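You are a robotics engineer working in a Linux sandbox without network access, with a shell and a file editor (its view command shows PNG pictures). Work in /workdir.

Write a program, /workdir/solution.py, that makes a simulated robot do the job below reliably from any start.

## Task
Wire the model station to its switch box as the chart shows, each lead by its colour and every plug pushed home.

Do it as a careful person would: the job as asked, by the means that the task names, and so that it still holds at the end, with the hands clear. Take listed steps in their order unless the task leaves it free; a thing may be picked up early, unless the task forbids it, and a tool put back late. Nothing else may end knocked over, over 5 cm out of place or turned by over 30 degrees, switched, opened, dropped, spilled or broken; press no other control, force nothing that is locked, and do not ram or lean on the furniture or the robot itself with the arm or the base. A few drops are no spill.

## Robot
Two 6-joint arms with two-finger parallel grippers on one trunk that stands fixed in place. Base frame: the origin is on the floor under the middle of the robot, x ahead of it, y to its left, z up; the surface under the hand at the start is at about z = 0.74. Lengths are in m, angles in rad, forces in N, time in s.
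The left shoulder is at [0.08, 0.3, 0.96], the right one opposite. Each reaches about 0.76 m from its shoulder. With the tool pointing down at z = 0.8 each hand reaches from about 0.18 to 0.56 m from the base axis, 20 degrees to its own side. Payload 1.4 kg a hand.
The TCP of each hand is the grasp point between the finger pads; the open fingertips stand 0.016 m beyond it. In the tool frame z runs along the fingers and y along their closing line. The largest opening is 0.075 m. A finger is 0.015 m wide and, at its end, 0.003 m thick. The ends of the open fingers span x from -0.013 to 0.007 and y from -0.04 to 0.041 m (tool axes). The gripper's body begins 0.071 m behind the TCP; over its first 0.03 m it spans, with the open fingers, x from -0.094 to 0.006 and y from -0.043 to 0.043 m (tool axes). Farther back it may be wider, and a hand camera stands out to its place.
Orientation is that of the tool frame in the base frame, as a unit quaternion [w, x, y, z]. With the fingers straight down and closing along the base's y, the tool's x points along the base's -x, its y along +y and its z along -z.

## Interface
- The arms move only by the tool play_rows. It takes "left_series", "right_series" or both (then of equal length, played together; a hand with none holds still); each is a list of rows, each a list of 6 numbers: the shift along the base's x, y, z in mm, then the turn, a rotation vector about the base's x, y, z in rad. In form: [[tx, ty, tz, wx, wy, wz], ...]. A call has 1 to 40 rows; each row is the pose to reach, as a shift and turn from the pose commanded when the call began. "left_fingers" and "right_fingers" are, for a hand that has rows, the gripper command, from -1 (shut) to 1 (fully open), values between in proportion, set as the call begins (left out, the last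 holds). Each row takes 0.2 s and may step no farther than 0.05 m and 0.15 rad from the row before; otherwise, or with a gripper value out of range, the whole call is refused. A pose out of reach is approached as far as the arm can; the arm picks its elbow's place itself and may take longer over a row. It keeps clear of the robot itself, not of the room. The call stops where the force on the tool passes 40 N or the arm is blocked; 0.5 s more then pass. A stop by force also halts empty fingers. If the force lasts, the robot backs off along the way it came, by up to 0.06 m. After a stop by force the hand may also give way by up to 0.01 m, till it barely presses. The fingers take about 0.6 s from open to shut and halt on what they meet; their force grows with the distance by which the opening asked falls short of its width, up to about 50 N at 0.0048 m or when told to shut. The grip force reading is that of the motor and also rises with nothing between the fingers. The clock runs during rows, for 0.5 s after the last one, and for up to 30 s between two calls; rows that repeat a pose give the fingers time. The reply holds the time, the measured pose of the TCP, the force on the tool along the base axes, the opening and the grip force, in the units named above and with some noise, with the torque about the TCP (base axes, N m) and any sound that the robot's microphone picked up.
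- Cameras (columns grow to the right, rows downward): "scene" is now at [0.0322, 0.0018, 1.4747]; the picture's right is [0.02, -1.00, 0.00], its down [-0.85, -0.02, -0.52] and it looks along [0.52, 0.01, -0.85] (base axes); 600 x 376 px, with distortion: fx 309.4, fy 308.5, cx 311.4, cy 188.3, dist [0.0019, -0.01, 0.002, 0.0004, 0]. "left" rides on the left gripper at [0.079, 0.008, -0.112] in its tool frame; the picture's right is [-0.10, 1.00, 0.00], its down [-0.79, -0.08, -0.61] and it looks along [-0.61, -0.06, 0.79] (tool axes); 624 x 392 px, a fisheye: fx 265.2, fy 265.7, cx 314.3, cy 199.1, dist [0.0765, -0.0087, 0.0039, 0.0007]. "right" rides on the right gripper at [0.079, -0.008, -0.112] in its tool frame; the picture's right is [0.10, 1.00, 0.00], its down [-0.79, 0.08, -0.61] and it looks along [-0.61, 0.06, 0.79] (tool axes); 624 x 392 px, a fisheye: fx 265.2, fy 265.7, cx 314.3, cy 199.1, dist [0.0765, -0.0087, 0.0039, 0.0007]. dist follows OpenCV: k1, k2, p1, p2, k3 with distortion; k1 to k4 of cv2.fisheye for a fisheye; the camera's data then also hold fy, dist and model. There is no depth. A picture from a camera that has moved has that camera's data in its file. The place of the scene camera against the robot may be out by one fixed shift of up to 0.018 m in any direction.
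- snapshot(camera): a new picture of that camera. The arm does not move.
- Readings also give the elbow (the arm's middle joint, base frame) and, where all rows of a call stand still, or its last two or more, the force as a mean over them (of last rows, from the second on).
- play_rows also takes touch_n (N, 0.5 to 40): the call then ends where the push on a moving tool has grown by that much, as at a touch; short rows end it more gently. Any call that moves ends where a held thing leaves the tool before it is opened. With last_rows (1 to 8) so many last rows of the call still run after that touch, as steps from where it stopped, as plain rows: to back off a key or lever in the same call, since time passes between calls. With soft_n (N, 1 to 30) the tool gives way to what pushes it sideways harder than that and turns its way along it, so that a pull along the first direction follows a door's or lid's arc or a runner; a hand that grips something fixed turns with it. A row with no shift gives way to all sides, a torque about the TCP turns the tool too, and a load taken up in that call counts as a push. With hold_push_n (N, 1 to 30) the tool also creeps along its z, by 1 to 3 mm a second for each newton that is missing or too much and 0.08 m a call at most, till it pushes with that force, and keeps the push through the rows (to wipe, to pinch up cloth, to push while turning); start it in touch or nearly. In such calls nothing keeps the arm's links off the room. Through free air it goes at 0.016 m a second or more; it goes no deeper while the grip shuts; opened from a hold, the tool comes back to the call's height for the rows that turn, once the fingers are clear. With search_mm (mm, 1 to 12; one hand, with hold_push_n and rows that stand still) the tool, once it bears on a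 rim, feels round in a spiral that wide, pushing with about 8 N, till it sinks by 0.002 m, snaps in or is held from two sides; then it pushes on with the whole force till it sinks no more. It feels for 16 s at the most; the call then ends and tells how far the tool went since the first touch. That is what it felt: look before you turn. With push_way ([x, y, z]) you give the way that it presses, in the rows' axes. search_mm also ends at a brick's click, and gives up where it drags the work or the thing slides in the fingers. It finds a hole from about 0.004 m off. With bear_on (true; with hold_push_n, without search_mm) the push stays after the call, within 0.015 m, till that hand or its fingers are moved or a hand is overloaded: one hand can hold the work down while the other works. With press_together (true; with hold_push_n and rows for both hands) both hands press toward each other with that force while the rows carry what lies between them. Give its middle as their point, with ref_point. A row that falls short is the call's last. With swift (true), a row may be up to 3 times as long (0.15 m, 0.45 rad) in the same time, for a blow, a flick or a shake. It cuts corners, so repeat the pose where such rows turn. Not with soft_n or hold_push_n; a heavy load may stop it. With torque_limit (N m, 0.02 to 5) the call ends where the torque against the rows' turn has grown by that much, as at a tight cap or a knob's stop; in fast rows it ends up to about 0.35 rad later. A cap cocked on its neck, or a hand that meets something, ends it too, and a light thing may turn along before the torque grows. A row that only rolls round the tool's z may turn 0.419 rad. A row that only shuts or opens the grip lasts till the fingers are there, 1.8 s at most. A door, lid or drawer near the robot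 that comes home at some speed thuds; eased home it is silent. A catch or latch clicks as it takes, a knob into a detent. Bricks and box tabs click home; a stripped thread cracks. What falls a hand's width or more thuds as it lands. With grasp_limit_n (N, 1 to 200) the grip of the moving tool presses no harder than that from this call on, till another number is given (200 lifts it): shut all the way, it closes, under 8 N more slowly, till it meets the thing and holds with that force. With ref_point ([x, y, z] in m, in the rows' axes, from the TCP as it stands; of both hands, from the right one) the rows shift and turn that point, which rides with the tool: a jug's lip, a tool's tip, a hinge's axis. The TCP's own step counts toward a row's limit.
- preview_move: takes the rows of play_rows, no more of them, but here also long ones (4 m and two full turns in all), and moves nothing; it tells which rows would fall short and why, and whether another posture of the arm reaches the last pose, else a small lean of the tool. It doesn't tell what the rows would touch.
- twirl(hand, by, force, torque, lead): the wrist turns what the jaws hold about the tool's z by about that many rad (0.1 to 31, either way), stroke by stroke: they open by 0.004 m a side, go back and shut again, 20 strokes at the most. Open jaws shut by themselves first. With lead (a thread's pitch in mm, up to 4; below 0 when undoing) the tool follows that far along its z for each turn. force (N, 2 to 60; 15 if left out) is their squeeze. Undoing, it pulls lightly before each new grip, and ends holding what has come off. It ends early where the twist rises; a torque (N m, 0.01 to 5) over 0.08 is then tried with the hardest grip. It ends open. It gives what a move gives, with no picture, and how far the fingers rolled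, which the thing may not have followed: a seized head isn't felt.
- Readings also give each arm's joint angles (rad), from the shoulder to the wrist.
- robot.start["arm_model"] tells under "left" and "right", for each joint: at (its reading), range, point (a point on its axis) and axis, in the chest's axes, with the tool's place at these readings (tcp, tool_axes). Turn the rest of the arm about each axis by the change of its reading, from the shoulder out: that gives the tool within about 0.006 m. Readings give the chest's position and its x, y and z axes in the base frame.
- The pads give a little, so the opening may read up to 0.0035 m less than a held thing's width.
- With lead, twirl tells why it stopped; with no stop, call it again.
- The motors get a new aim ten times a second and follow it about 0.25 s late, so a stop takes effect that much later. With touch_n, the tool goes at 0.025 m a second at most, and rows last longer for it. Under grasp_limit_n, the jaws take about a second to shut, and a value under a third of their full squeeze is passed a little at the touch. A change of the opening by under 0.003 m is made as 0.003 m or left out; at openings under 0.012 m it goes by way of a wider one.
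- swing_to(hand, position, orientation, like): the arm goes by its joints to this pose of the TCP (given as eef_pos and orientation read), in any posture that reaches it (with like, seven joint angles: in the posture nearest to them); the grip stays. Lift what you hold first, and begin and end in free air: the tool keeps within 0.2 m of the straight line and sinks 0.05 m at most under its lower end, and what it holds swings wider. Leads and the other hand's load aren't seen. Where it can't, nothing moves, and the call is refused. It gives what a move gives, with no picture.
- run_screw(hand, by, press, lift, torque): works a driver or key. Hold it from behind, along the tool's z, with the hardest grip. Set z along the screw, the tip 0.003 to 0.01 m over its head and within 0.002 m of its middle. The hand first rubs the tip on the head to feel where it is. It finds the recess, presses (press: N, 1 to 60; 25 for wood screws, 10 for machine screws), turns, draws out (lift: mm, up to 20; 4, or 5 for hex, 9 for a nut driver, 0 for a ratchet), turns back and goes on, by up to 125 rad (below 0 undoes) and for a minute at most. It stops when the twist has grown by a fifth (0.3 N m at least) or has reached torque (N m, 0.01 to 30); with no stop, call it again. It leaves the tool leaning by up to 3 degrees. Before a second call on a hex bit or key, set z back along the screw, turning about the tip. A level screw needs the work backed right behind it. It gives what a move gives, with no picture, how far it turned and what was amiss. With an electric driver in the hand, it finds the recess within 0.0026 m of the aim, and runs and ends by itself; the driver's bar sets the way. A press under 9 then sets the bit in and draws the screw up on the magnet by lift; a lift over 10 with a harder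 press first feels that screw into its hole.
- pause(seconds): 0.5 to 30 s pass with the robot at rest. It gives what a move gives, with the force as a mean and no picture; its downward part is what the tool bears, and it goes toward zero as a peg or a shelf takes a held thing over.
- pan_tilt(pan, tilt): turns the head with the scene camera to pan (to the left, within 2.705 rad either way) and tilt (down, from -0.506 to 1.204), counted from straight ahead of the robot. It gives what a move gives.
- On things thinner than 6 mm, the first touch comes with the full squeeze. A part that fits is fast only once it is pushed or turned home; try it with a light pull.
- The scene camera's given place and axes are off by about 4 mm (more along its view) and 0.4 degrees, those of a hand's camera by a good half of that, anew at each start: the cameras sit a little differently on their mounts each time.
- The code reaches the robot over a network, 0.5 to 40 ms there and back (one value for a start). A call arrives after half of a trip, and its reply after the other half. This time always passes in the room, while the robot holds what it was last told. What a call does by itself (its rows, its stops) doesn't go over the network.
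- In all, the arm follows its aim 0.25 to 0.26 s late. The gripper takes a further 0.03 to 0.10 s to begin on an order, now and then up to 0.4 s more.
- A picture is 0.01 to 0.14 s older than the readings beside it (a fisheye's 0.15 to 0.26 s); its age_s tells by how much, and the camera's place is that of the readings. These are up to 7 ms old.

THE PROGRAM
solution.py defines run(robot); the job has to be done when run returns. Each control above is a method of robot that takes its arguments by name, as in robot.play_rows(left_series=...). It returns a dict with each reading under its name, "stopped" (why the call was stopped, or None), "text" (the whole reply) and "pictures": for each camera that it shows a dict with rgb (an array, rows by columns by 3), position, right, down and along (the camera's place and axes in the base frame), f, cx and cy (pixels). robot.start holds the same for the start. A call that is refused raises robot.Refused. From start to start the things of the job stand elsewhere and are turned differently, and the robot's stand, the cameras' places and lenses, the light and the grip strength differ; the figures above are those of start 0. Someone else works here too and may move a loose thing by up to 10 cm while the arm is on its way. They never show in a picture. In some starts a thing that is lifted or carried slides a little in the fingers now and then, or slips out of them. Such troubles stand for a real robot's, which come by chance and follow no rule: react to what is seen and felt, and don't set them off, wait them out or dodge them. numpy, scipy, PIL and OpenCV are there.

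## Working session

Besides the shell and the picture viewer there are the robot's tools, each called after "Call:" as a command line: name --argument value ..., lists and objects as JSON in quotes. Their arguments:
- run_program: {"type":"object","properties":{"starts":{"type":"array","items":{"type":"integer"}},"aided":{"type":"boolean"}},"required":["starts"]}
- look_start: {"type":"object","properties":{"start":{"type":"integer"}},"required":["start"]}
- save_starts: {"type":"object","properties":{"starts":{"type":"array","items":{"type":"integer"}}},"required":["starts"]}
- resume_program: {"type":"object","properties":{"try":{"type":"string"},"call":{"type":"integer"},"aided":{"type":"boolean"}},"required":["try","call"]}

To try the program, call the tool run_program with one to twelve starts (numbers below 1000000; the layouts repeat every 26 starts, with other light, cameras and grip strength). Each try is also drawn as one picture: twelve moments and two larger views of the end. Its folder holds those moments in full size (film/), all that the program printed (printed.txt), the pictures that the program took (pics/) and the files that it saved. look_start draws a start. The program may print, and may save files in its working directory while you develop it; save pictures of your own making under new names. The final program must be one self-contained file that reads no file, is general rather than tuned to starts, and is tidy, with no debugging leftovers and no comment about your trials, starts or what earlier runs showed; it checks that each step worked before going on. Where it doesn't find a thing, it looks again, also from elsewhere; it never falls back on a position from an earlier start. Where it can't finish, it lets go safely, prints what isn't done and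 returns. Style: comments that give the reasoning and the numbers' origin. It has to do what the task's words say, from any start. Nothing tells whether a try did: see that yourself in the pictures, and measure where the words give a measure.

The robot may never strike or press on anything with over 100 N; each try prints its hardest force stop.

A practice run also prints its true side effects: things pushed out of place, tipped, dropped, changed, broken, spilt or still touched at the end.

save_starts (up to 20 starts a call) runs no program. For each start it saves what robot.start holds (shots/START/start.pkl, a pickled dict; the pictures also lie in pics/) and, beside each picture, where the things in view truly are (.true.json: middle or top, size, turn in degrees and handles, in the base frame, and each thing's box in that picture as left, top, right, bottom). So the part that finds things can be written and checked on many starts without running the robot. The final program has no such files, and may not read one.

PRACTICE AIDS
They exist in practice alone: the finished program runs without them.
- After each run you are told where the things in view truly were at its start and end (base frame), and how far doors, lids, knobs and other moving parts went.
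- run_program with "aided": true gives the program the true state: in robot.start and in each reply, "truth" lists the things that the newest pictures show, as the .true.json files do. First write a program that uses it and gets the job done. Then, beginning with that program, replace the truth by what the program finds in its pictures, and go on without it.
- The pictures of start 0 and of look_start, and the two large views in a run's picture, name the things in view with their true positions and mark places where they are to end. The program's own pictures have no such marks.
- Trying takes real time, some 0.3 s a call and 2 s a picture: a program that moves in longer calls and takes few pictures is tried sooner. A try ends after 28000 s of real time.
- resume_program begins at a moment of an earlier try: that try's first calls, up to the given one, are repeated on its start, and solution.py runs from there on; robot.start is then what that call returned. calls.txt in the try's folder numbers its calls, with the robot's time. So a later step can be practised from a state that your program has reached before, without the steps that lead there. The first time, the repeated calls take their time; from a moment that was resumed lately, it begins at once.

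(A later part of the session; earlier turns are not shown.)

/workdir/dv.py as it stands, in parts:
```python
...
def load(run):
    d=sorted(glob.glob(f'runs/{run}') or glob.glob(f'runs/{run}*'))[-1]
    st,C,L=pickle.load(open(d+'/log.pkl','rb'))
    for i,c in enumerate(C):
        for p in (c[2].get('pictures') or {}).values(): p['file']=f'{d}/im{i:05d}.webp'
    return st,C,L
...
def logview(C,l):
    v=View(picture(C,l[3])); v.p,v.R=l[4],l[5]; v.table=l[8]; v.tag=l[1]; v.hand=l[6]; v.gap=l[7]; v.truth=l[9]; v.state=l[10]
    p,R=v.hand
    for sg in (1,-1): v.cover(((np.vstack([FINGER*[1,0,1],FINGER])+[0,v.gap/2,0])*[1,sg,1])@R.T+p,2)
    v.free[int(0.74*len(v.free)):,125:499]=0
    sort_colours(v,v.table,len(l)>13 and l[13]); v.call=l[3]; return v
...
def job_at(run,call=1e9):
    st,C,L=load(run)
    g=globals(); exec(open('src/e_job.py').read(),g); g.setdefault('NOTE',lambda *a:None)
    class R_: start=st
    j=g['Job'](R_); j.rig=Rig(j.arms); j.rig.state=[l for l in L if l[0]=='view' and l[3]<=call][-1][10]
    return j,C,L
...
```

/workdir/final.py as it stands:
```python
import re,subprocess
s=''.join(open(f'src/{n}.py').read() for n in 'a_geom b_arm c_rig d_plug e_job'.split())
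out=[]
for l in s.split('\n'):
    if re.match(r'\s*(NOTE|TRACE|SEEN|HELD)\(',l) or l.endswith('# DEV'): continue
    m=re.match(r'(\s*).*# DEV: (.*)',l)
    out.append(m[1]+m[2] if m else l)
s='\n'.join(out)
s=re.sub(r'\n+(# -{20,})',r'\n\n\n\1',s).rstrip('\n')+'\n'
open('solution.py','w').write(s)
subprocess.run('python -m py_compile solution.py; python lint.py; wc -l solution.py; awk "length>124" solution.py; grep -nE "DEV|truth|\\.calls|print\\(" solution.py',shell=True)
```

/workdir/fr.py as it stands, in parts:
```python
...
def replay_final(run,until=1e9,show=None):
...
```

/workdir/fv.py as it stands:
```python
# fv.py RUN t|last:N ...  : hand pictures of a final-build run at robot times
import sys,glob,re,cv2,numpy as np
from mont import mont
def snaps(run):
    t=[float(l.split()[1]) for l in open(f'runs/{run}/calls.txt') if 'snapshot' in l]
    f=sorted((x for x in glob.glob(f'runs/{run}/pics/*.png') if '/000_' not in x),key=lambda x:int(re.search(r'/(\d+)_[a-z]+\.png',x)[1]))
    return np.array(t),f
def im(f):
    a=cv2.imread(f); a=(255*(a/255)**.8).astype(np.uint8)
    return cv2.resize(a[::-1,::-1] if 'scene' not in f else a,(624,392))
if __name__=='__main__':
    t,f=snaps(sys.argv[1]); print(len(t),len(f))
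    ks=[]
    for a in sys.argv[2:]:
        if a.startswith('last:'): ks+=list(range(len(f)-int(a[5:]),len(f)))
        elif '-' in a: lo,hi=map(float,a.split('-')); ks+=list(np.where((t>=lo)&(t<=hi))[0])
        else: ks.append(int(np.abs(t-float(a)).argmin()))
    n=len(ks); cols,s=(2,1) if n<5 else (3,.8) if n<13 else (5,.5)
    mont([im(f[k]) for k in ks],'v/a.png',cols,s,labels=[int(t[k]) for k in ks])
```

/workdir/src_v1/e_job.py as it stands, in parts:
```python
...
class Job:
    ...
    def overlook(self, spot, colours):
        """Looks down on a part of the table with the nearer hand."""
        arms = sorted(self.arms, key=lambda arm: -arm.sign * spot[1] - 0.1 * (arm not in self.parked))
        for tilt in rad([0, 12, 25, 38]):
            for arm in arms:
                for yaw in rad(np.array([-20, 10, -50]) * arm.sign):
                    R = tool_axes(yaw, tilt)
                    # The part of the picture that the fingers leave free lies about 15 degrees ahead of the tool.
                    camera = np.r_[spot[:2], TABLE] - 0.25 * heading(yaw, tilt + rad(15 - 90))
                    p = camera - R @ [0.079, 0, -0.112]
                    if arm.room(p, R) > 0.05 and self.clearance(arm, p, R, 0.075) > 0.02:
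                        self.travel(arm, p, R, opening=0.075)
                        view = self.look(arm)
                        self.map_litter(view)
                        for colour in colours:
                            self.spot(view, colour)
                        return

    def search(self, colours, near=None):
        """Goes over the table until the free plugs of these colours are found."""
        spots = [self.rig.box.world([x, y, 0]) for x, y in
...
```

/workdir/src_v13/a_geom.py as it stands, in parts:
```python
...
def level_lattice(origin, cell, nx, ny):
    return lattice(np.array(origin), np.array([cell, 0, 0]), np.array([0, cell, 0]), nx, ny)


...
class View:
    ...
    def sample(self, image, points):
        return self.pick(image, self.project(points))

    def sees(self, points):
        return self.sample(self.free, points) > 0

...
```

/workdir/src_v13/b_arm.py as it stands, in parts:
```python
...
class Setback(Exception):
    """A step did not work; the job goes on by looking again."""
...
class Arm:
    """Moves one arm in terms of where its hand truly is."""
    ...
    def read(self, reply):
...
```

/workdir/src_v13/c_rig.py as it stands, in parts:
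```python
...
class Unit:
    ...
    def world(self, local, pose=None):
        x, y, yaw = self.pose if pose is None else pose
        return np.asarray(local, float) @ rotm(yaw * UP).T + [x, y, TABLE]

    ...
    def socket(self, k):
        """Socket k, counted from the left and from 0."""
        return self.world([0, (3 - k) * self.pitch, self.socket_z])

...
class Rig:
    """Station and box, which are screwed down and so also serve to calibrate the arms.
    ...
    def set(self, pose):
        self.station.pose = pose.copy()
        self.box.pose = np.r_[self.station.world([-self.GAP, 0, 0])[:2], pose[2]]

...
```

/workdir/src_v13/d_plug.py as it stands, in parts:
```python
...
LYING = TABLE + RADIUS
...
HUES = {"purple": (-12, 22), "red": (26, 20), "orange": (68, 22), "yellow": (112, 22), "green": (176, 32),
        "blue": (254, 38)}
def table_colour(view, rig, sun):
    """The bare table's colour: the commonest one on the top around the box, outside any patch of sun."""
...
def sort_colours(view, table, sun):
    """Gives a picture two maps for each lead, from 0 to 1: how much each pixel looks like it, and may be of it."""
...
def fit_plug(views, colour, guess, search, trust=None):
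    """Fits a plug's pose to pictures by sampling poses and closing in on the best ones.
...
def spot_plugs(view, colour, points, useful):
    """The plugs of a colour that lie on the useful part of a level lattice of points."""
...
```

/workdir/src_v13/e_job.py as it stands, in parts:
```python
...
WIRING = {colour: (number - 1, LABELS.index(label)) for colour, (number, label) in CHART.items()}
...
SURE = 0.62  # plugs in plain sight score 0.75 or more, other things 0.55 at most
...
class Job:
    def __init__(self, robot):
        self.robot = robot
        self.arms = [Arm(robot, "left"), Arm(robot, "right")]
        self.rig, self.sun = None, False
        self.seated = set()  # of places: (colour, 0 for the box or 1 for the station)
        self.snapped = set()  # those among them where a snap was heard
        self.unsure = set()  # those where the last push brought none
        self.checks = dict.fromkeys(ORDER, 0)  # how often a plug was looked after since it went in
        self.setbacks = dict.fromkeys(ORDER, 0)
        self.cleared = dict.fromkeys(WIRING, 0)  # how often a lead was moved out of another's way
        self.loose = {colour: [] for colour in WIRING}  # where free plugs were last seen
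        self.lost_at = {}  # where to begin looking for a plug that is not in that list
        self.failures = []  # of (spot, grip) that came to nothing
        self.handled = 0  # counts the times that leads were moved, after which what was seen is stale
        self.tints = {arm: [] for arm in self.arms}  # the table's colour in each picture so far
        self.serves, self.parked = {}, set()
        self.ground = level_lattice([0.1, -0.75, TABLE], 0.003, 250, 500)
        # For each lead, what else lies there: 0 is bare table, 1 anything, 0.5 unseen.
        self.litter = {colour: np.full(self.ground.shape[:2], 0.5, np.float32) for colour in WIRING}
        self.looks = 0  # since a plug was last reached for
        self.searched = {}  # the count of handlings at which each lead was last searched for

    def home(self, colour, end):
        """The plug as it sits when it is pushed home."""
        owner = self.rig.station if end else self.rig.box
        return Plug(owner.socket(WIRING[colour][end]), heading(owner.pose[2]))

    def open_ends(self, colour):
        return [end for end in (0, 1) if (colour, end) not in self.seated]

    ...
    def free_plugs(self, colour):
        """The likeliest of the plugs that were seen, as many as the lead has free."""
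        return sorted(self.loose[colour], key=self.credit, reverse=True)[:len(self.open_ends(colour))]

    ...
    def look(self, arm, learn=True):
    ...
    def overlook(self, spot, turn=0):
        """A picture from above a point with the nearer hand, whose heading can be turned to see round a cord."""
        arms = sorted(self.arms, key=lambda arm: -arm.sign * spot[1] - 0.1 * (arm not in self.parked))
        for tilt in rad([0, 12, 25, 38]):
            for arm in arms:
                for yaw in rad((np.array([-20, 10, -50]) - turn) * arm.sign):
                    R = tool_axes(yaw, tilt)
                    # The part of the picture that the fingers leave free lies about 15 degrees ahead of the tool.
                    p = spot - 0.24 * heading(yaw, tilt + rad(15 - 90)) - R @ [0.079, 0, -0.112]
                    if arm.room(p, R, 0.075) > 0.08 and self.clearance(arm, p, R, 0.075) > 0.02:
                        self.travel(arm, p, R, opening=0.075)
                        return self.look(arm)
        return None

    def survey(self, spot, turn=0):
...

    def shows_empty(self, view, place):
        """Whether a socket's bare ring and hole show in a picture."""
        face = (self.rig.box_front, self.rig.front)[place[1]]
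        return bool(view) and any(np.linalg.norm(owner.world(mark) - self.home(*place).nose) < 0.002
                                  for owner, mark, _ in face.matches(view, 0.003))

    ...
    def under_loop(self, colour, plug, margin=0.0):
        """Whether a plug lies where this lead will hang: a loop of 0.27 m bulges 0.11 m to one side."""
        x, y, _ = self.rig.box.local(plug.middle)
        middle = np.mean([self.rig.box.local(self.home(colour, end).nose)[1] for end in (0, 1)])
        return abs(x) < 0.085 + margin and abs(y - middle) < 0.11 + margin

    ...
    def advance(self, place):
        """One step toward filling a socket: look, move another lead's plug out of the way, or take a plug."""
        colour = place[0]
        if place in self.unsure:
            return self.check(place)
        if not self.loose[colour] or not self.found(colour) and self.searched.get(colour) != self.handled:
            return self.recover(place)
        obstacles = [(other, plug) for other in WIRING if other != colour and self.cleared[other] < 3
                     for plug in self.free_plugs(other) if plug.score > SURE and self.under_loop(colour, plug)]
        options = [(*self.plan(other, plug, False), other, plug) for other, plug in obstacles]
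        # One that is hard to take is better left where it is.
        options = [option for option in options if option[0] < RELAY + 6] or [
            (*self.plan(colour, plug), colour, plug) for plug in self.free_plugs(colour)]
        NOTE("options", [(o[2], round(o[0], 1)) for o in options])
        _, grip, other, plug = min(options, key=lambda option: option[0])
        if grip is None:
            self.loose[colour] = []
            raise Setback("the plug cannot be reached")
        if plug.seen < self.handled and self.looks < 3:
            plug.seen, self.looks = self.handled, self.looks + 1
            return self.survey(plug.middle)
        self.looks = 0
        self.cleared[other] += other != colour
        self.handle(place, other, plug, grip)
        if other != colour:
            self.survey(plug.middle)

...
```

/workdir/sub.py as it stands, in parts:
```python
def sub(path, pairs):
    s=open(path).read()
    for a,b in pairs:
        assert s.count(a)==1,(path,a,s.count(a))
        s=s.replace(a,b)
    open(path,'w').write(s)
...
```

View /workdir/v/a.png

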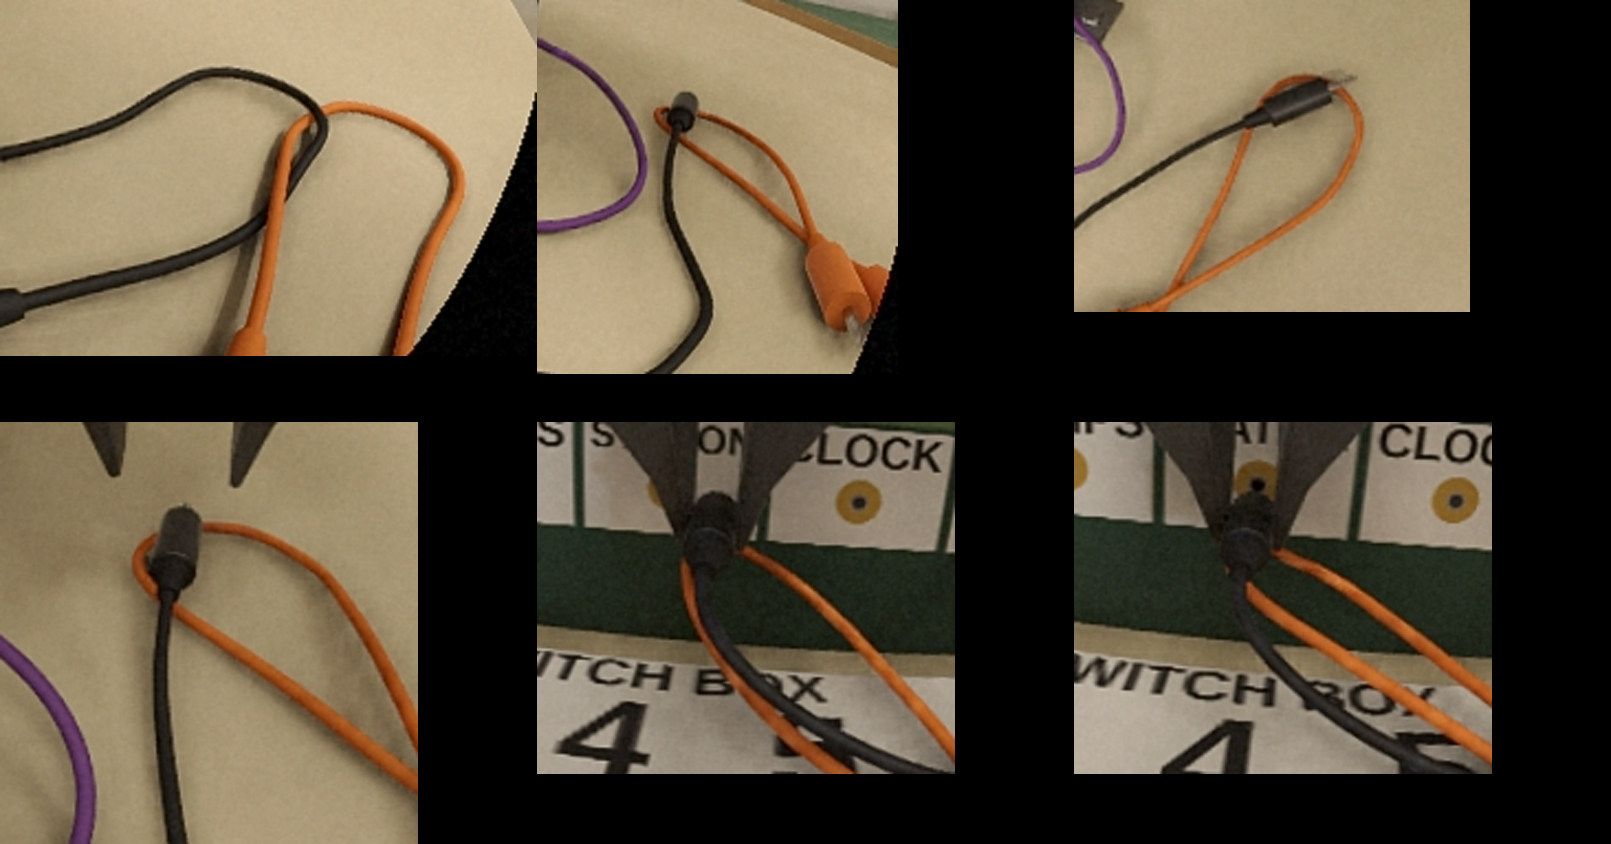

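Call:
save_starts --starts '[211]'

```text
shots/211: start.pkl, pics/000_scene.true.json, pics/000_right.true.json, pics/000_left.true.json
```

```bash
cd /workdir && cat > t144.py <<'E'
from dv import *
import glob,re
rows=[]
def cover(v,rig):
    pts=rig.box.world(level_lattice([0.004,-0.15,rig.box.height],0.001,38,300))
    ok=v.sees(pts)
    return {c:float(((v.sample(v.maps[c],pts)>0.7)*ok).sum()) for c in HUES}
for d in sorted(glob.glob('runs/02[0-3]_*')+glob.glob('runs/037_*')):
    try: st,C,L=load(d[5:])
    except Exception as e: continue
    class R_: start=st
    rig=Rig([Arm(R_,'left'),Arm(R_,'right')])
    views=[l for l in L if l[0]=='view']; seated=set()
    for s in open(d+'/dev.txt'):
        m=re.match(r'(\d+) (grip \((\w+) (\d)\)|eased|touch)',s)
        if not m: continue
        if m[3]: pl=(m[3],int(m[4]))
        elif m[2]=='eased': seated.add(pl)
        elif pl[1]==1:
            l=[l for l in views if l[3]<int(m[1])][-1]
            try: v=logview(C,l)
            except Exception: continue
            rig.state=l[10]; cv=cover(v,rig)
            un={c:a for c,a in cv.items() if c!=pl[0] and (c,1) not in seated}
            if un: c=max(un,key=un.get); rows.append((un[c],d[5:],l[3],pl,c))
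rows.sort(reverse=True); print(len(rows))
for r in rows[:25]: print(r)
E
python t144.py
```

```text
319
(99.0, '037_start200', 707, ('orange', 1), 'red')
(13.0, '020_start37', 405, ('orange', 1), 'red')
(6.0, '037_start1033', 458, ('orange', 1), 'red')
(1.0, '037_start1044', 356, ('orange', 1), 'red')
(0.0, '037_start200', 1294, ('green', 1), 'blue')
(0.0, '037_start200', 1084, ('green', 1), 'blue')
(0.0, '037_start200', 943, ('yellow', 1), 'green')
(0.0, '037_start200', 838, ('red', 1), 'yellow')
(0.0, '037_start200', 262, ('purple', 1), 'red')
(0.0, '037_start199', 747, ('green', 1), 'blue')
(0.0, '037_start199', 639, ('yellow', 1), 'green')
(0.0, '037_start199', 506, ('red', 1), 'yellow')
(0.0, '037_start199', 353, ('orange', 1), 'red')
(0.0, '037_start199', 249, ('black', 1), 'red')
(0.0, '037_start199', 140, ('purple', 1), 'red')
(0.0, '037_start1044', 675, ('green', 1), 'blue')
(0.0, '037_start1044', 567, ('yellow', 1), 'green')
(0.0, '037_start1044', 465, ('red', 1), 'yellow')
(0.0, '037_start1044', 253, ('black', 1), 'red')
(0.0, '037_start1044', 136, ('purple', 1), 'red')
(0.0, '037_start1033', 923, ('green', 1), 'blue')
(0.0, '037_start1033', 765, ('yellow', 1), 'green')
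(0.0, '037_start1033', 592, ('red', 1), 'yellow')
(0.0, '037_start1033', 305, ('black', 1), 'red')
(0.0, '037_start1033', 175, ('purple', 1), 'red')
```

```bash
cd /workdir && python - <<'E'
from sub import sub
sub('src/e_job.py',[('''        self.loose = {colour: [] for colour in WIRING}  # where''','''        self.caught = None  # a lead that has just come along with another
        self.loose = {colour: [] for colour in WIRING}  # where'''),
('''    def shows_empty(self, view, place):
''','''    def came_along(self, view, colour):
        """Another loose lead that shows over the box, or None. A cord right across its top covers 150 square mm."""
        top = self.rig.box.world(level_lattice([0.004, -0.15, self.rig.box.height], 0.001, 38, 300))
        return next((other for other in HUES if other != colour and self.open_ends(other) and self.cleared[other] < 3
                     and np.sum((view.sample(view.maps[other], top) > 0.7) & view.sees(top)) > 300), None)

    def shows_empty(self, view, place):
'''),
('''        self.look(arm)
        socket.target = self.home(*place)
''','''        view = self.look(arm)
        # The fingertips may catch a cord that lies under the plug; left on the box, its plugs would be out of reach.
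        self.caught = self.came_along(view, colour) if end else None
        if self.caught:
            self.cleared[self.caught] += 1
            raise Setback(f"the {self.caught} lead has come along")
        socket.target = self.home(*place)
'''),
('''                     for plug in self.free_plugs(other) if plug.score > SURE and self.under_loop(colour, plug)]
''','''                     for plug in self.free_plugs(other)
                     if plug.score > SURE and (self.under_loop(colour, plug) or other == self.caught)]
'''),
('''        self.looks = 0
        self.cleared''','''        self.looks, self.caught = 0, None
        self.cleared''')])
E
cat > t145.py <<'E'
from fr import *
rig,out=replay_final('038_start211',440)
v=out[-1]; print(v.t,v.ok); rig.state=v.state
sort_colours(v,table_colour(v,rig,False),False)
top=rig.box.world(level_lattice([0.004, -0.15, rig.box.height], 0.001, 38, 300))
print({c:int(np.sum((v.sample(v.maps[c], top) > 0.7) & v.sees(top))) for c in HUES})
E
python t145.py; python - <<'E'
from fv import *
t,f=snaps('038_start205'); print(t[(t>60)&(t<460)].round())
E
sed -n '/    def lay_down/,/    def find_hole/p' src/e_job.py | tail -n +17
```

```text
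438.6 True
{'purple': 0, 'red': 31, 'orange': 345, 'yellow': 0, 'green': 0, 'blue': 0}
[ 64.  68.  77.  82.  87.  92.  97. 107. 109. 124. 136. 141. 147. 148.
 166. 170. 175. 177. 194. 198. 204. 206. 223. 230. 231. 242. 248. 250.
 278. 290. 296. 300. 302. 337. 343. 350. 373. 380. 382. 402. 408. 414.
 437. 442. 444.]
                        + 5 * any(np.linalg.norm(twin.middle - plug.middle) < 0.033 for twin in twins)
                        + 3 * self.before_socket(colour, plug))
                if wanted != colour:
                    cost += 10 * self.under_loop(wanted, plug, 0.015) + abs(wrap(plug.yaw - now))
                else:
                    cost += 3 * np.linalg.norm(plug.nose - target.nose) + 0.4 * abs(plug.yaw)
                options.append((cost, plug))

        def feasible(plug):
            p, R = upright.pose(plug)
            return min(arm.room(p, R), arm.room(p + 0.06 * UP, R)) > 0.07 and self.clearance(arm, p, R) > 0.01

        plug = self.best_bed(place, options, feasible)
        if plug is None:
            raise Setback("no place to lay the plug down")
        p, R = upright.pose(plug)
        self.carry(grip, colour, p + 0.022 * UP, R, 0.06)
        self.look(arm)
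        for height in (0.014, 0.008, 0.004, 0.0015):
            arm.step(p + height * UP, R)
        self.let_go(arm)
        self.lost_at[colour] = plug.middle

    def withdraw(self, arm):
        """After a setback: lowers what the hand holds as far as there is room, lets go and gets clear."""
        p, R = arm.pose()
        if arm.shut:
            for drop in np.arange(p[2] - TABLE - 0.022, 0, -0.01):
                low = p - drop * UP
                if all(arm.room(at, R) > 0 and self.clearance(arm, at, R) > 0.006 for at in (low, (p + low) / 2)):
                    arm.play(arm.path([(low, R)]), step=0.015)
                    break
        if arm.shut or p[2] < TABLE + 0.08 or arm.spare(arm.q, arm.gap) < 0:
            self.let_go(arm)

    def feel_plug(self, colour, socket, aside):
        """Learns where the held plug's pin truly is, by a touch on the face beside the socket and a picture."""
        arm, target = socket.arm, socket.target
        for depth in (-0.012, -0.008, -0.003, 0.002):
            arm.step(*socket.pose(depth, aside))
        socket.press(5, 0.002, aside, 0)
        NOTE("touch", socket.tip() * 1000, arm.force)
        rest = arm.rest
        view = self.look(arm, learn=False)
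        p, R = arm.pose()
        # The picture gives the nose's direction; the touch puts it one pin's length before the face.
        guess = socket.held.moved(p, R)
        ray = R @ ((guess.nose - view.p) @ R * [1, 0, 1])
        guess.nose += ray * ((target.at(-PIN) - guess.nose) @ target.axis) / (ray @ target.axis)
        held, arm.rest = find_held(view, colour, guess).seen_from(p, R), rest
        NOTE("nose", socket.held.nose, held.nose, round(np.degrees(held.pitch - socket.held.pitch)), view.tracked, self.truth(colour))
        HELD(self, arm, view, colour, held, "touch")
        # Held only by the very edge of its body, a plug tips over when it is pushed.
        ahead = np.cross(FINGER[3] - FINGER[1], held.at(-BODY) - FINGER[1])[1] > 0  # of the fingers' sloping fronts
        if ahead or (held.nose - socket.held.nose) @ held.axis > 0.007:
            raise Setback("the plug has slid in the fingers")
        socket.update(held)
        face = socket.tip()[0]
        arm.go([socket.pose(-0.01, aside)], step=0.008)
        return face

    def find_hole(self, grip, socket, face):
```

```bash
cd /workdir && sed -i 's/view.sees(top)) > 300), None)/view.sees(top)) > 150), None)/' src/e_job.py && python fv.py 038_start205 107 109 147 148 175 177 204 206 230 231 248 250
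```

```text
146 146
```

View /workdir/v/a.png

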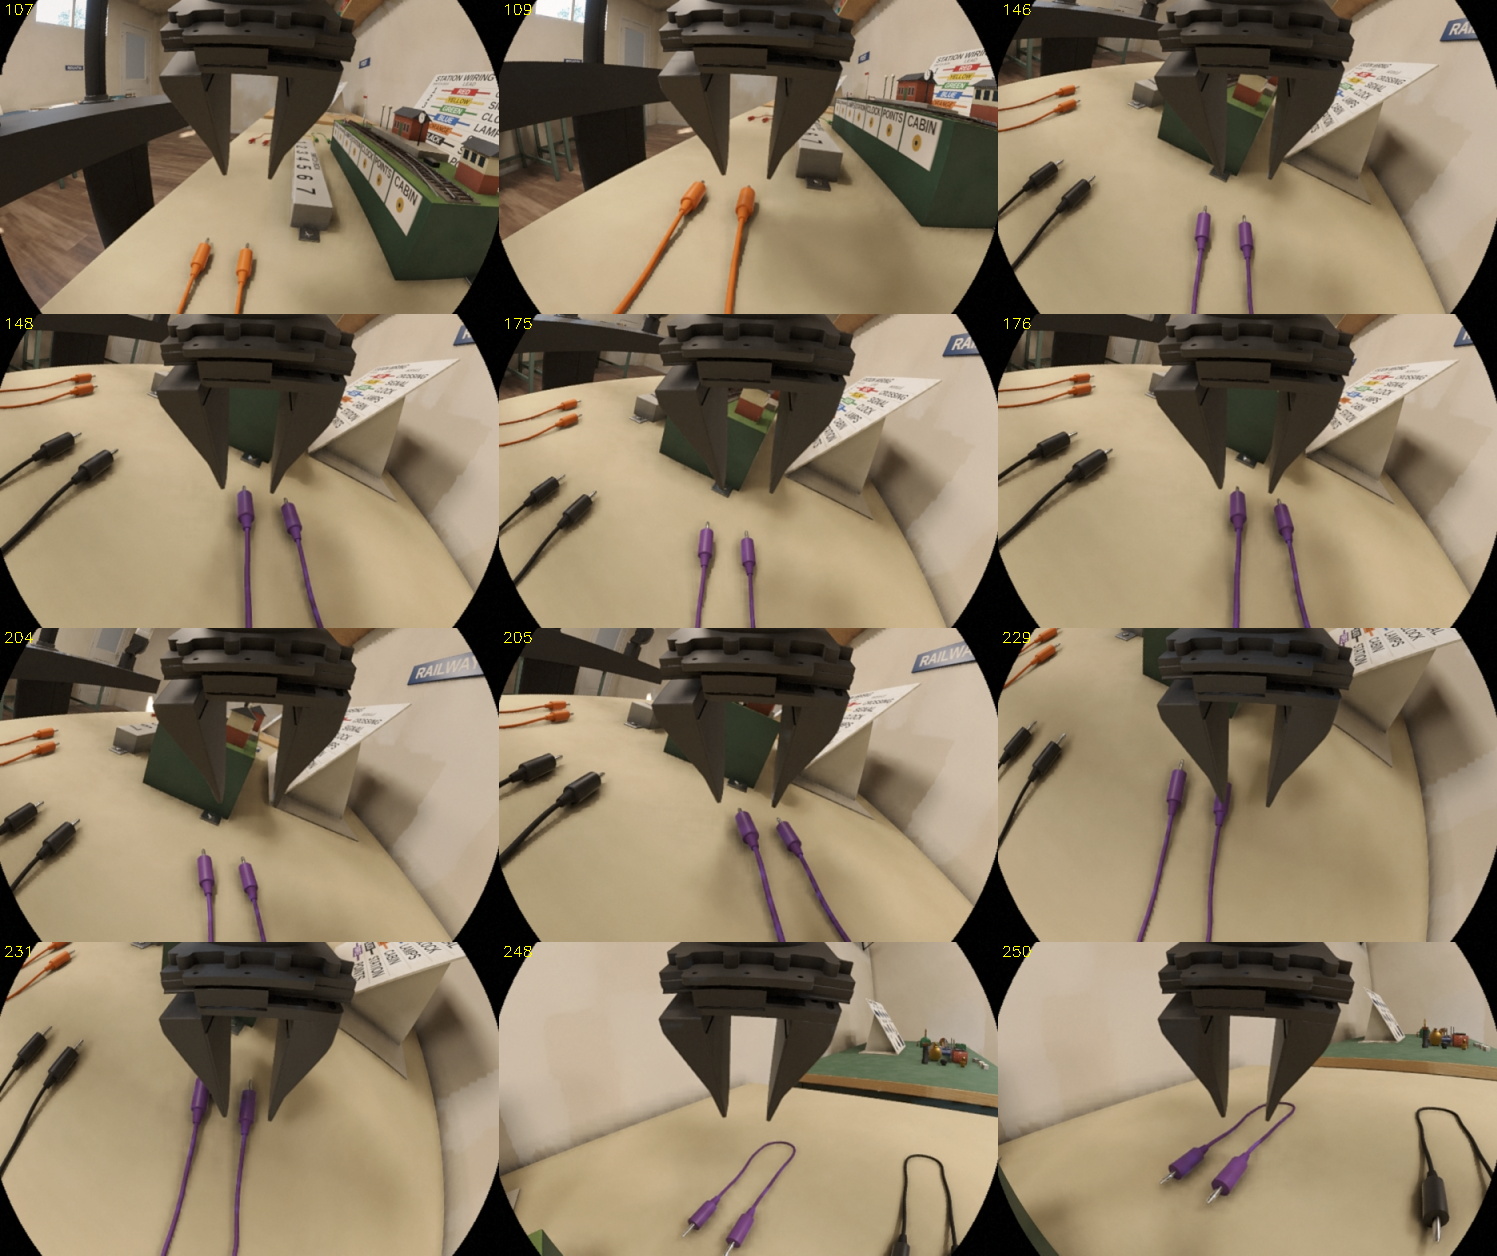

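Call:
save_starts --starts '[205]'

```text
shots/205: start.pkl, pics/000_scene.true.json, pics/000_right.true.json, pics/000_left.true.json
```

```bash
cd /workdir && awk '$2>146 && $2<167' runs/038_start205/calls.txt | cut -c1-250; cat > t146.py <<'E'
from fr import *
rig,out=replay_final('038_start205',252)
for v in out[12:]: print(int(v.t),v.arm.side[0],v.ok,getattr(v,'fit',None),end='; ')
print()
for t0,m in ((107,None),(147,0),(175,0),(204,0),(230,0),(248,0)):
    k=int(np.argmin([abs(v.t-t0) for v in out])); a,b=out[k],out[k+1]; rig.state=b.state
    c='orange' if m is None else 'purple'
    for v in (a,b):
        tc=table_colour(v,rig,False); tint=tint if tc is None else tc
        sort_colours(v,tint,False)
    pts=level_lattice([0.25,-0.6,LYING],0.002,280,230)
    for pl in spot_plugs(a,c,pts,a.sees(pts))[:2]:
        q=fit_plug([a,b],c,pl,(0.004, 0.001, 0.004, 0.04, 0.15),(0.03, 0.02, 0.008, 0.3, 0.25))
        q2=fit_plug([a,b],c,q,(0.004, 0.001, 0.004, 0.04, 0.01),(0.1, 0.1, 0.1, 0.3, 0.01))
        print(t0,pl.middle,round(np.degrees(pl.yaw)),'|',q.middle,np.degrees([q.yaw,q.pitch]).round(),round(q.score,2),'|',q2.middle,round(q2.score,2))
E
python t146.py
```

```text
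82 146.7 s play_rows
83 146.7 s snapshot
84 148.1 s play_rows
85 148.1 s snapshot
86 149.4 s play_rows
87 150.3 s play_rows
88 151.2 s play_rows
89 152.2 s play_rows
90 153.1 s play_rows
91 154.0 s play_rows
92 155.7 s play_rows
93 157.7 s play_rows
94 159.6 s play_rows
95 161.1 s play_rows
96 165.5 s play_rows
97 165.5 s snapshot
45 r False None; 49 r True (12, 12, 0.2540494153836846); 53 r True (28, 28, 0.1889656065737753); 58 r True (21, 21, 0.19398925467610326); 63 r True (44, 44, 0.15067700952169688); 67 r True (21, 21, 0.13723931571281586); 77 l True (39, 39, 0.18231069542284953); 82 l True (20, 20, 0.14449975633573953); 87 l True (24, 24, 0.09571098301302136); 92 l False None; 97 l False None; 107 r True (24, 24, 0.13035803219839925); 109 r True (22, 22, 0.09821477683242705); 124 r True (17, 17, 0.12300323133535487); 135 r True (27, 27, 0.26028389900502136); 140 r False None; 146 r False None; 148 r False None; 165 r False None; 169 r False None; 175 r False None; 176 r False None; 193 r False None; 198 r False None; 204 r False None; 205 r False None; 222 r False None; 229 r False None; 231 r False None; 241 r False None; 248 r False None; 250 r False None; 
107 [ 0.3946 -0.2248  0.746 ] 98 | [ 0.3939 -0.225   0.7457] [98.  4.] 0.83 | [ 0.3938 -0.2245  0.7454] 0.82
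107 [ 0.3555 -0.2303  0.746 ] 99 | [ 0.3555 -0.232   0.747 ] [99. -0.] 0.77 | [ 0.3554 -0.2318  0.747 ] 0.77
147 [ 0.6414 -0.329   0.746 ] 109 | [ 0.6427 -0.3454  0.765 ] [107.  -7.] 0.6 | [ 0.6463 -0.3554  0.7674] 0.26
147 [ 0.6807 -0.3167  0.746 ] 108 | [ 0.68   -0.3325  0.7585] [103.  -6.] 0.78 | [ 0.6798 -0.3336  0.7589] 0.78
175 [ 0.6816 -0.3165  0.746 ] 108 | [ 0.6812 -0.3274  0.7551] [104.  -7.] 0.83 | [ 0.6806 -0.3299  0.7573] 0.85
175 [ 0.643  -0.3287  0.746 ] 110 | [ 0.6462 -0.3472  0.7628] [104.  -9.] 0.52 | [ 0.6471 -0.3515  0.7652] 0.51
204 [ 0.6459 -0.3272  0.746 ] 110 | [ 0.648  -0.341   0.7544] [106.  -5.] 0.76 | [ 0.6478 -0.3446  0.7562] 0.74
204 [ 0.6831 -0.3161  0.7461] 109 | [ 0.6828 -0.3245  0.751 ] [103.  -4.] 0.88 | [ 0.6828 -0.325   0.7511] 0.88
230 [ 0.6422 -0.3283  0.746 ] 112 | [ 0.6438 -0.3315  0.7531] [113.  -6.] 0.54 | [ 0.6453 -0.3347  0.76  ] 0.55
230 [ 0.6801 -0.3189  0.746 ] 107 | [ 0.6842 -0.3199  0.7517] [107.  -2.] 0.5 | [ 0.6836 -0.3232  0.7573] 0.52
248 [ 0.6527 -0.3224  0.746 ] 111 | [ 0.6529 -0.3214  0.7458] [110.  -2.] 0.87 | [ 0.6528 -0.3214  0.7458] 0.87
248 [ 0.6887 -0.3113  0.746 ] 108 | [ 0.6897 -0.3106  0.7448] [108.  -0.] 0.88 | [ 0.6898 -0.3106  0.7447] 0.88
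```

```bash
cd /workdir && cat > t147.py <<'E'
import glob,re,numpy as np
rows=[]
for d in sorted(glob.glob('runs/02[0-3]_*')+glob.glob('runs/037_*')+glob.glob('runs/019_*')):
    try: T=open(d+'/dev.txt').read().split('\n')
    except: continue
    for i,s in enumerate(T):
        m=re.match(r'(\d+) plug \[(.*?)\] \[(.*?)\] (\S+) (\S+)',s)
        if m:
            nxt=[x for x in T[i+1:i+4]]
            dn=re.match(r'\d+ down \[(.*?)\]',nxt[0])
            ok=any(' held ' in x for x in nxt[:3]) and not nxt[0].startswith('!') and not nxt[1].startswith('!')
            g=[x for x in T[:i] if ' grip (' in x][-1].split()
            rows.append((float(m[4]),float(m[5]),ok,d[5:],m[1],g[4],g[6],m[2],m[3],dn and dn[1].split()[2],[x.split(': ')[1][-28:] for x in nxt[:2] if x.startswith('!') and ': ' in x]))
e=np.array([r[0] for r in rows]); ok=np.array([r[2] for r in rows])
print(len(e),np.percentile(e,[1,5,25,50,75,95,99]).round(1))
for a,b in ((-99,-8),(-8,-5),(-5,-3),(-3,3),(3,5),(5,8),(8,99)): s=(e>=a)&(e<b); print(a,b,s.sum(),ok[s].mean().round(2))
for r in sorted(rows):
    if abs(r[0])>5.5 and r[1]>0.45 and '200' not in r[3]: print(*r)
E
python t147.py
```

```text
1206 [-9.9 -4.9 -2.1 -1.2 -0.1  2.3  5.5]
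-99 -8 21 0.24
-8 -5 37 0.73
-5 -3 92 0.92
-3 3 1013 0.96
3 5 26 0.96
5 8 9 1.0
8 99 8 0.25
-13.5 0.9192 False 022_start109 91 purple body 0.5954 -0.2141 0.7333 63.8 3.7 None ["ies out of this grip's reach"]
-12.56 0.9952 False 022_start129 749 blue cord 0.6584 0.1793 0.7337 -94.5 1.1 6.3 ['nger has landed on something']
-11.51 0.9707 True 022_start129 780 blue cord 0.6585 0.1807 0.7352 -94.4 3.7 6.0 []
-10.47 0.9093 False 022_start120 838 blue body 0.5795 0.3998 0.7363 -66.3 3.6 8.5 ['nger has landed on something']
-9.938 0.8726 True 022_start128 111 purple body 0.5994 -0.2912 0.7371 76.8 5.3 4.2 []
-9.796 0.5067 False 019_start28 1027 black cord 0.5125 -0.1337 0.7415 -64.7 -21.2 17.1 ['nger has landed on something']
-9.594 0.8504 True 023_start144 731 blue body 0.5608 0.2181 0.7377 -113.5 6.6 1.8 []
-9.457 0.9888 True 022_start109 105 purple body 0.6319 -0.2371 0.7369 65.3 1.7 2.1 []
-9.15 0.4868 False 019_start34 673 blue body 0.2769 0.1660 0.7409 48.4 -18.3 7.8 ['nger has landed on something']
-9.139 0.9872 False 022_start109 100 purple body 0.5955 -0.2184 0.7380 66.1 5.6 None ["ies out of this grip's reach"]
-8.319 0.9545 True 019_start40 595 blue body 0.5609 0.2186 0.7385 -112.8 3.8 4.8 []
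-8.199 0.702 False 020_start37 327 orange body 0.2851 -0.2776 0.7383 -109.7 2.3 None ["ies out of this grip's reach"]
-7.769 0.9822 True 023_start139 830 blue body 0.5965 0.3156 0.7389 -117.1 3.4 3.9 []
-7.719 0.9724 False 020_start73 849 blue body 0.6420 0.4440 0.7393 -61.1 5.2 8.4 ['nger has landed on something']
-7.489 0.9642 True 023_start131 57 purple body 0.5055 -0.2905 0.7395 107.1 4.9 0.9942 []
-7.403 0.9095 False 021_start15 260 black body 0.3463 -0.3922 0.7400 -59.7 7.0 6.2 ['nger has landed on something']
-7.255 0.9616 False 022_start107 543 green cord 0.4412 0.1988 0.7389 -86.7 0.8 3.5 [' plug by its cord (0.0007 m)']
-7.231 0.9932 True 021_start70 756 blue cord 0.6506 0.1057 0.7400 -77.8 6.3 4.3 []
-7.077 0.9413 True 021_start94 956 blue body 0.5268 0.3971 0.7399 -64.8 4.5 2.4 []
-6.903 0.9727 True 023_start131 855 blue body 0.3221 0.2349 0.7405 73.8 6.7 4.6 []
-6.77 0.9916 True 020_start31 93 purple body 0.6303 -0.2422 0.7399 64.8 3.2 -0.8919 []
-6.517 0.8003 True 021_start97 519 red body 0.2941 0.3054 0.7409 56.9 6.8 5.7 []
-6.393 0.9692 False 022_start129 735 blue cord 0.6201 0.1906 0.7403 -93.3 3.2 1.8 ['the plug by its cord (0.0 m)']
-6.278 0.6382 True 037_start199 726 green body 0.4276 0.1725 0.7412 47.5 -7.1 4.0 []
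-6.25 0.9981 True 022_start129 813 blue body 0.5232 0.2522 0.7412 2.6 7.2 4.6 []
-6.221 0.9984 False 019_start28 749 blue body 0.6440 0.4027 0.7411 -87.4 6.4 None ["ies out of this grip's reach"]
-5.94 0.9841 True 020_start27 61 purple body 0.5060 -0.2960 0.7412 107.2 5.4 2.4 []
-5.907 0.9383 True 022_start107 912 blue body 0.5612 0.2813 0.7402 -72.1 -0.3 0.7 []
-5.836 0.7847 True 023_start141 769 blue body 0.5499 0.3490 0.7411 -123.0 4.3 1.4 []
-5.834 0.9671 True 020_start71 59 purple body 0.4649 -0.3782 0.7411 75.5 4.5 3.5 []
-5.656 0.7276 False 019_start28 1061 black cord 0.5069 -0.1285 0.7423 -58.2 10.0 37.3 ['nger has landed on something']
-5.541 0.9241 True 021_start24 111 purple body 0.5996 -0.2919 0.7416 77.1 5.5 3.8 []
-5.522 0.9621 True 037_start1033 57 purple body 0.4658 -0.3758 0.7415 75.4 4.9 1.5 []
5.527 0.9678 True 019_start42 103 purple body 0.5130 -0.2472 0.7516 55.2 -0.5 -8.0 []
5.68 0.9871 True 022_start123 1066 green body 0.2865 0.1367 0.7522 9.6 -2.7 -3.3 []
5.954 0.9474 True 019_start42 513 red body 0.2256 0.2659 0.7527 112.9 3.6 -4.7 []
7.422 0.6659 True 019_start26 587 blue body 0.5960 0.3115 0.7549 -96.3 -7.1 -4.1 []
10.52 0.7254 False 021_start23 85 purple body 0.6467 -0.3391 0.7577 104.8 -6.0 -8.3 ['the plug by its body (0.0 m)']
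11.58 0.9874 True 037_start1033 722 green tail 0.3520 0.1704 0.7579 -79.7 1.5 -4.1 []
11.95 0.7038 True 020_start71 1439 green pin 0.2710 -0.0983 0.7621 -65.0 -18.6 0.6976 []
12.67 0.8238 False 019_start28 1075 black cord 0.5053 -0.1292 0.7613 -59.1 13.6 25.7 ['nger has landed on something']
19.47 0.4645 False 020_start71 1461 green cord 0.2670 -0.1067 0.7667 -78.0 -6.1 -4.8 ['the plug by its cord (0.0 m)']
```

```bash
cd /workdir && python final.py | tail -3; awk 'length>120' solution.py; cp solution.py final_v14.py; rm -rf src_v14; cp -r src src_v14; diff final_v13.py final_v14.py
```

```text
2090 solution.py
1963:        print(f"{describe(place)}: {setback}" if place else setback)
2086:        print("Not done: " + "; ".join(missing) if missing else "All plugs are home.")
1178a1179
>         self.caught = None  # a lead that has just come along with another
1451a1453,1458
>     def came_along(self, view, colour):
>         """Another loose lead that shows over the box, or None. A cord right across its top covers 150 square mm."""
>         top = self.rig.box.world(level_lattice([0.004, -0.15, self.rig.box.height], 0.001, 38, 300))
>         return next((other for other in HUES if other != colour and self.open_ends(other) and self.cleared[other] < 3
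>                      and np.sum((view.sample(view.maps[other], top) > 0.7) & view.sees(top)) > 150), None)
> 
1878c1885,1890
<         self.look(arm)
---
>         view = self.look(arm)
>         # The fingertips may catch a cord that lies under the plug; left on the box, its plugs would be out of reach.
>         self.caught = self.came_along(view, colour) if end else None
>         if self.caught:
>             self.cleared[self.caught] += 1
>             raise Setback(f"the {self.caught} lead has come along")
1974c1986,1987
<                      for plug in self.free_plugs(other) if plug.score > SURE and self.under_loop(colour, plug)]
---
>                      for plug in self.free_plugs(other)
>                      if plug.score > SURE and (self.under_loop(colour, plug) or other == self.caught)]
1986c1999
<         self.looks = 0
---
>         self.looks, self.caught = 0, None
```

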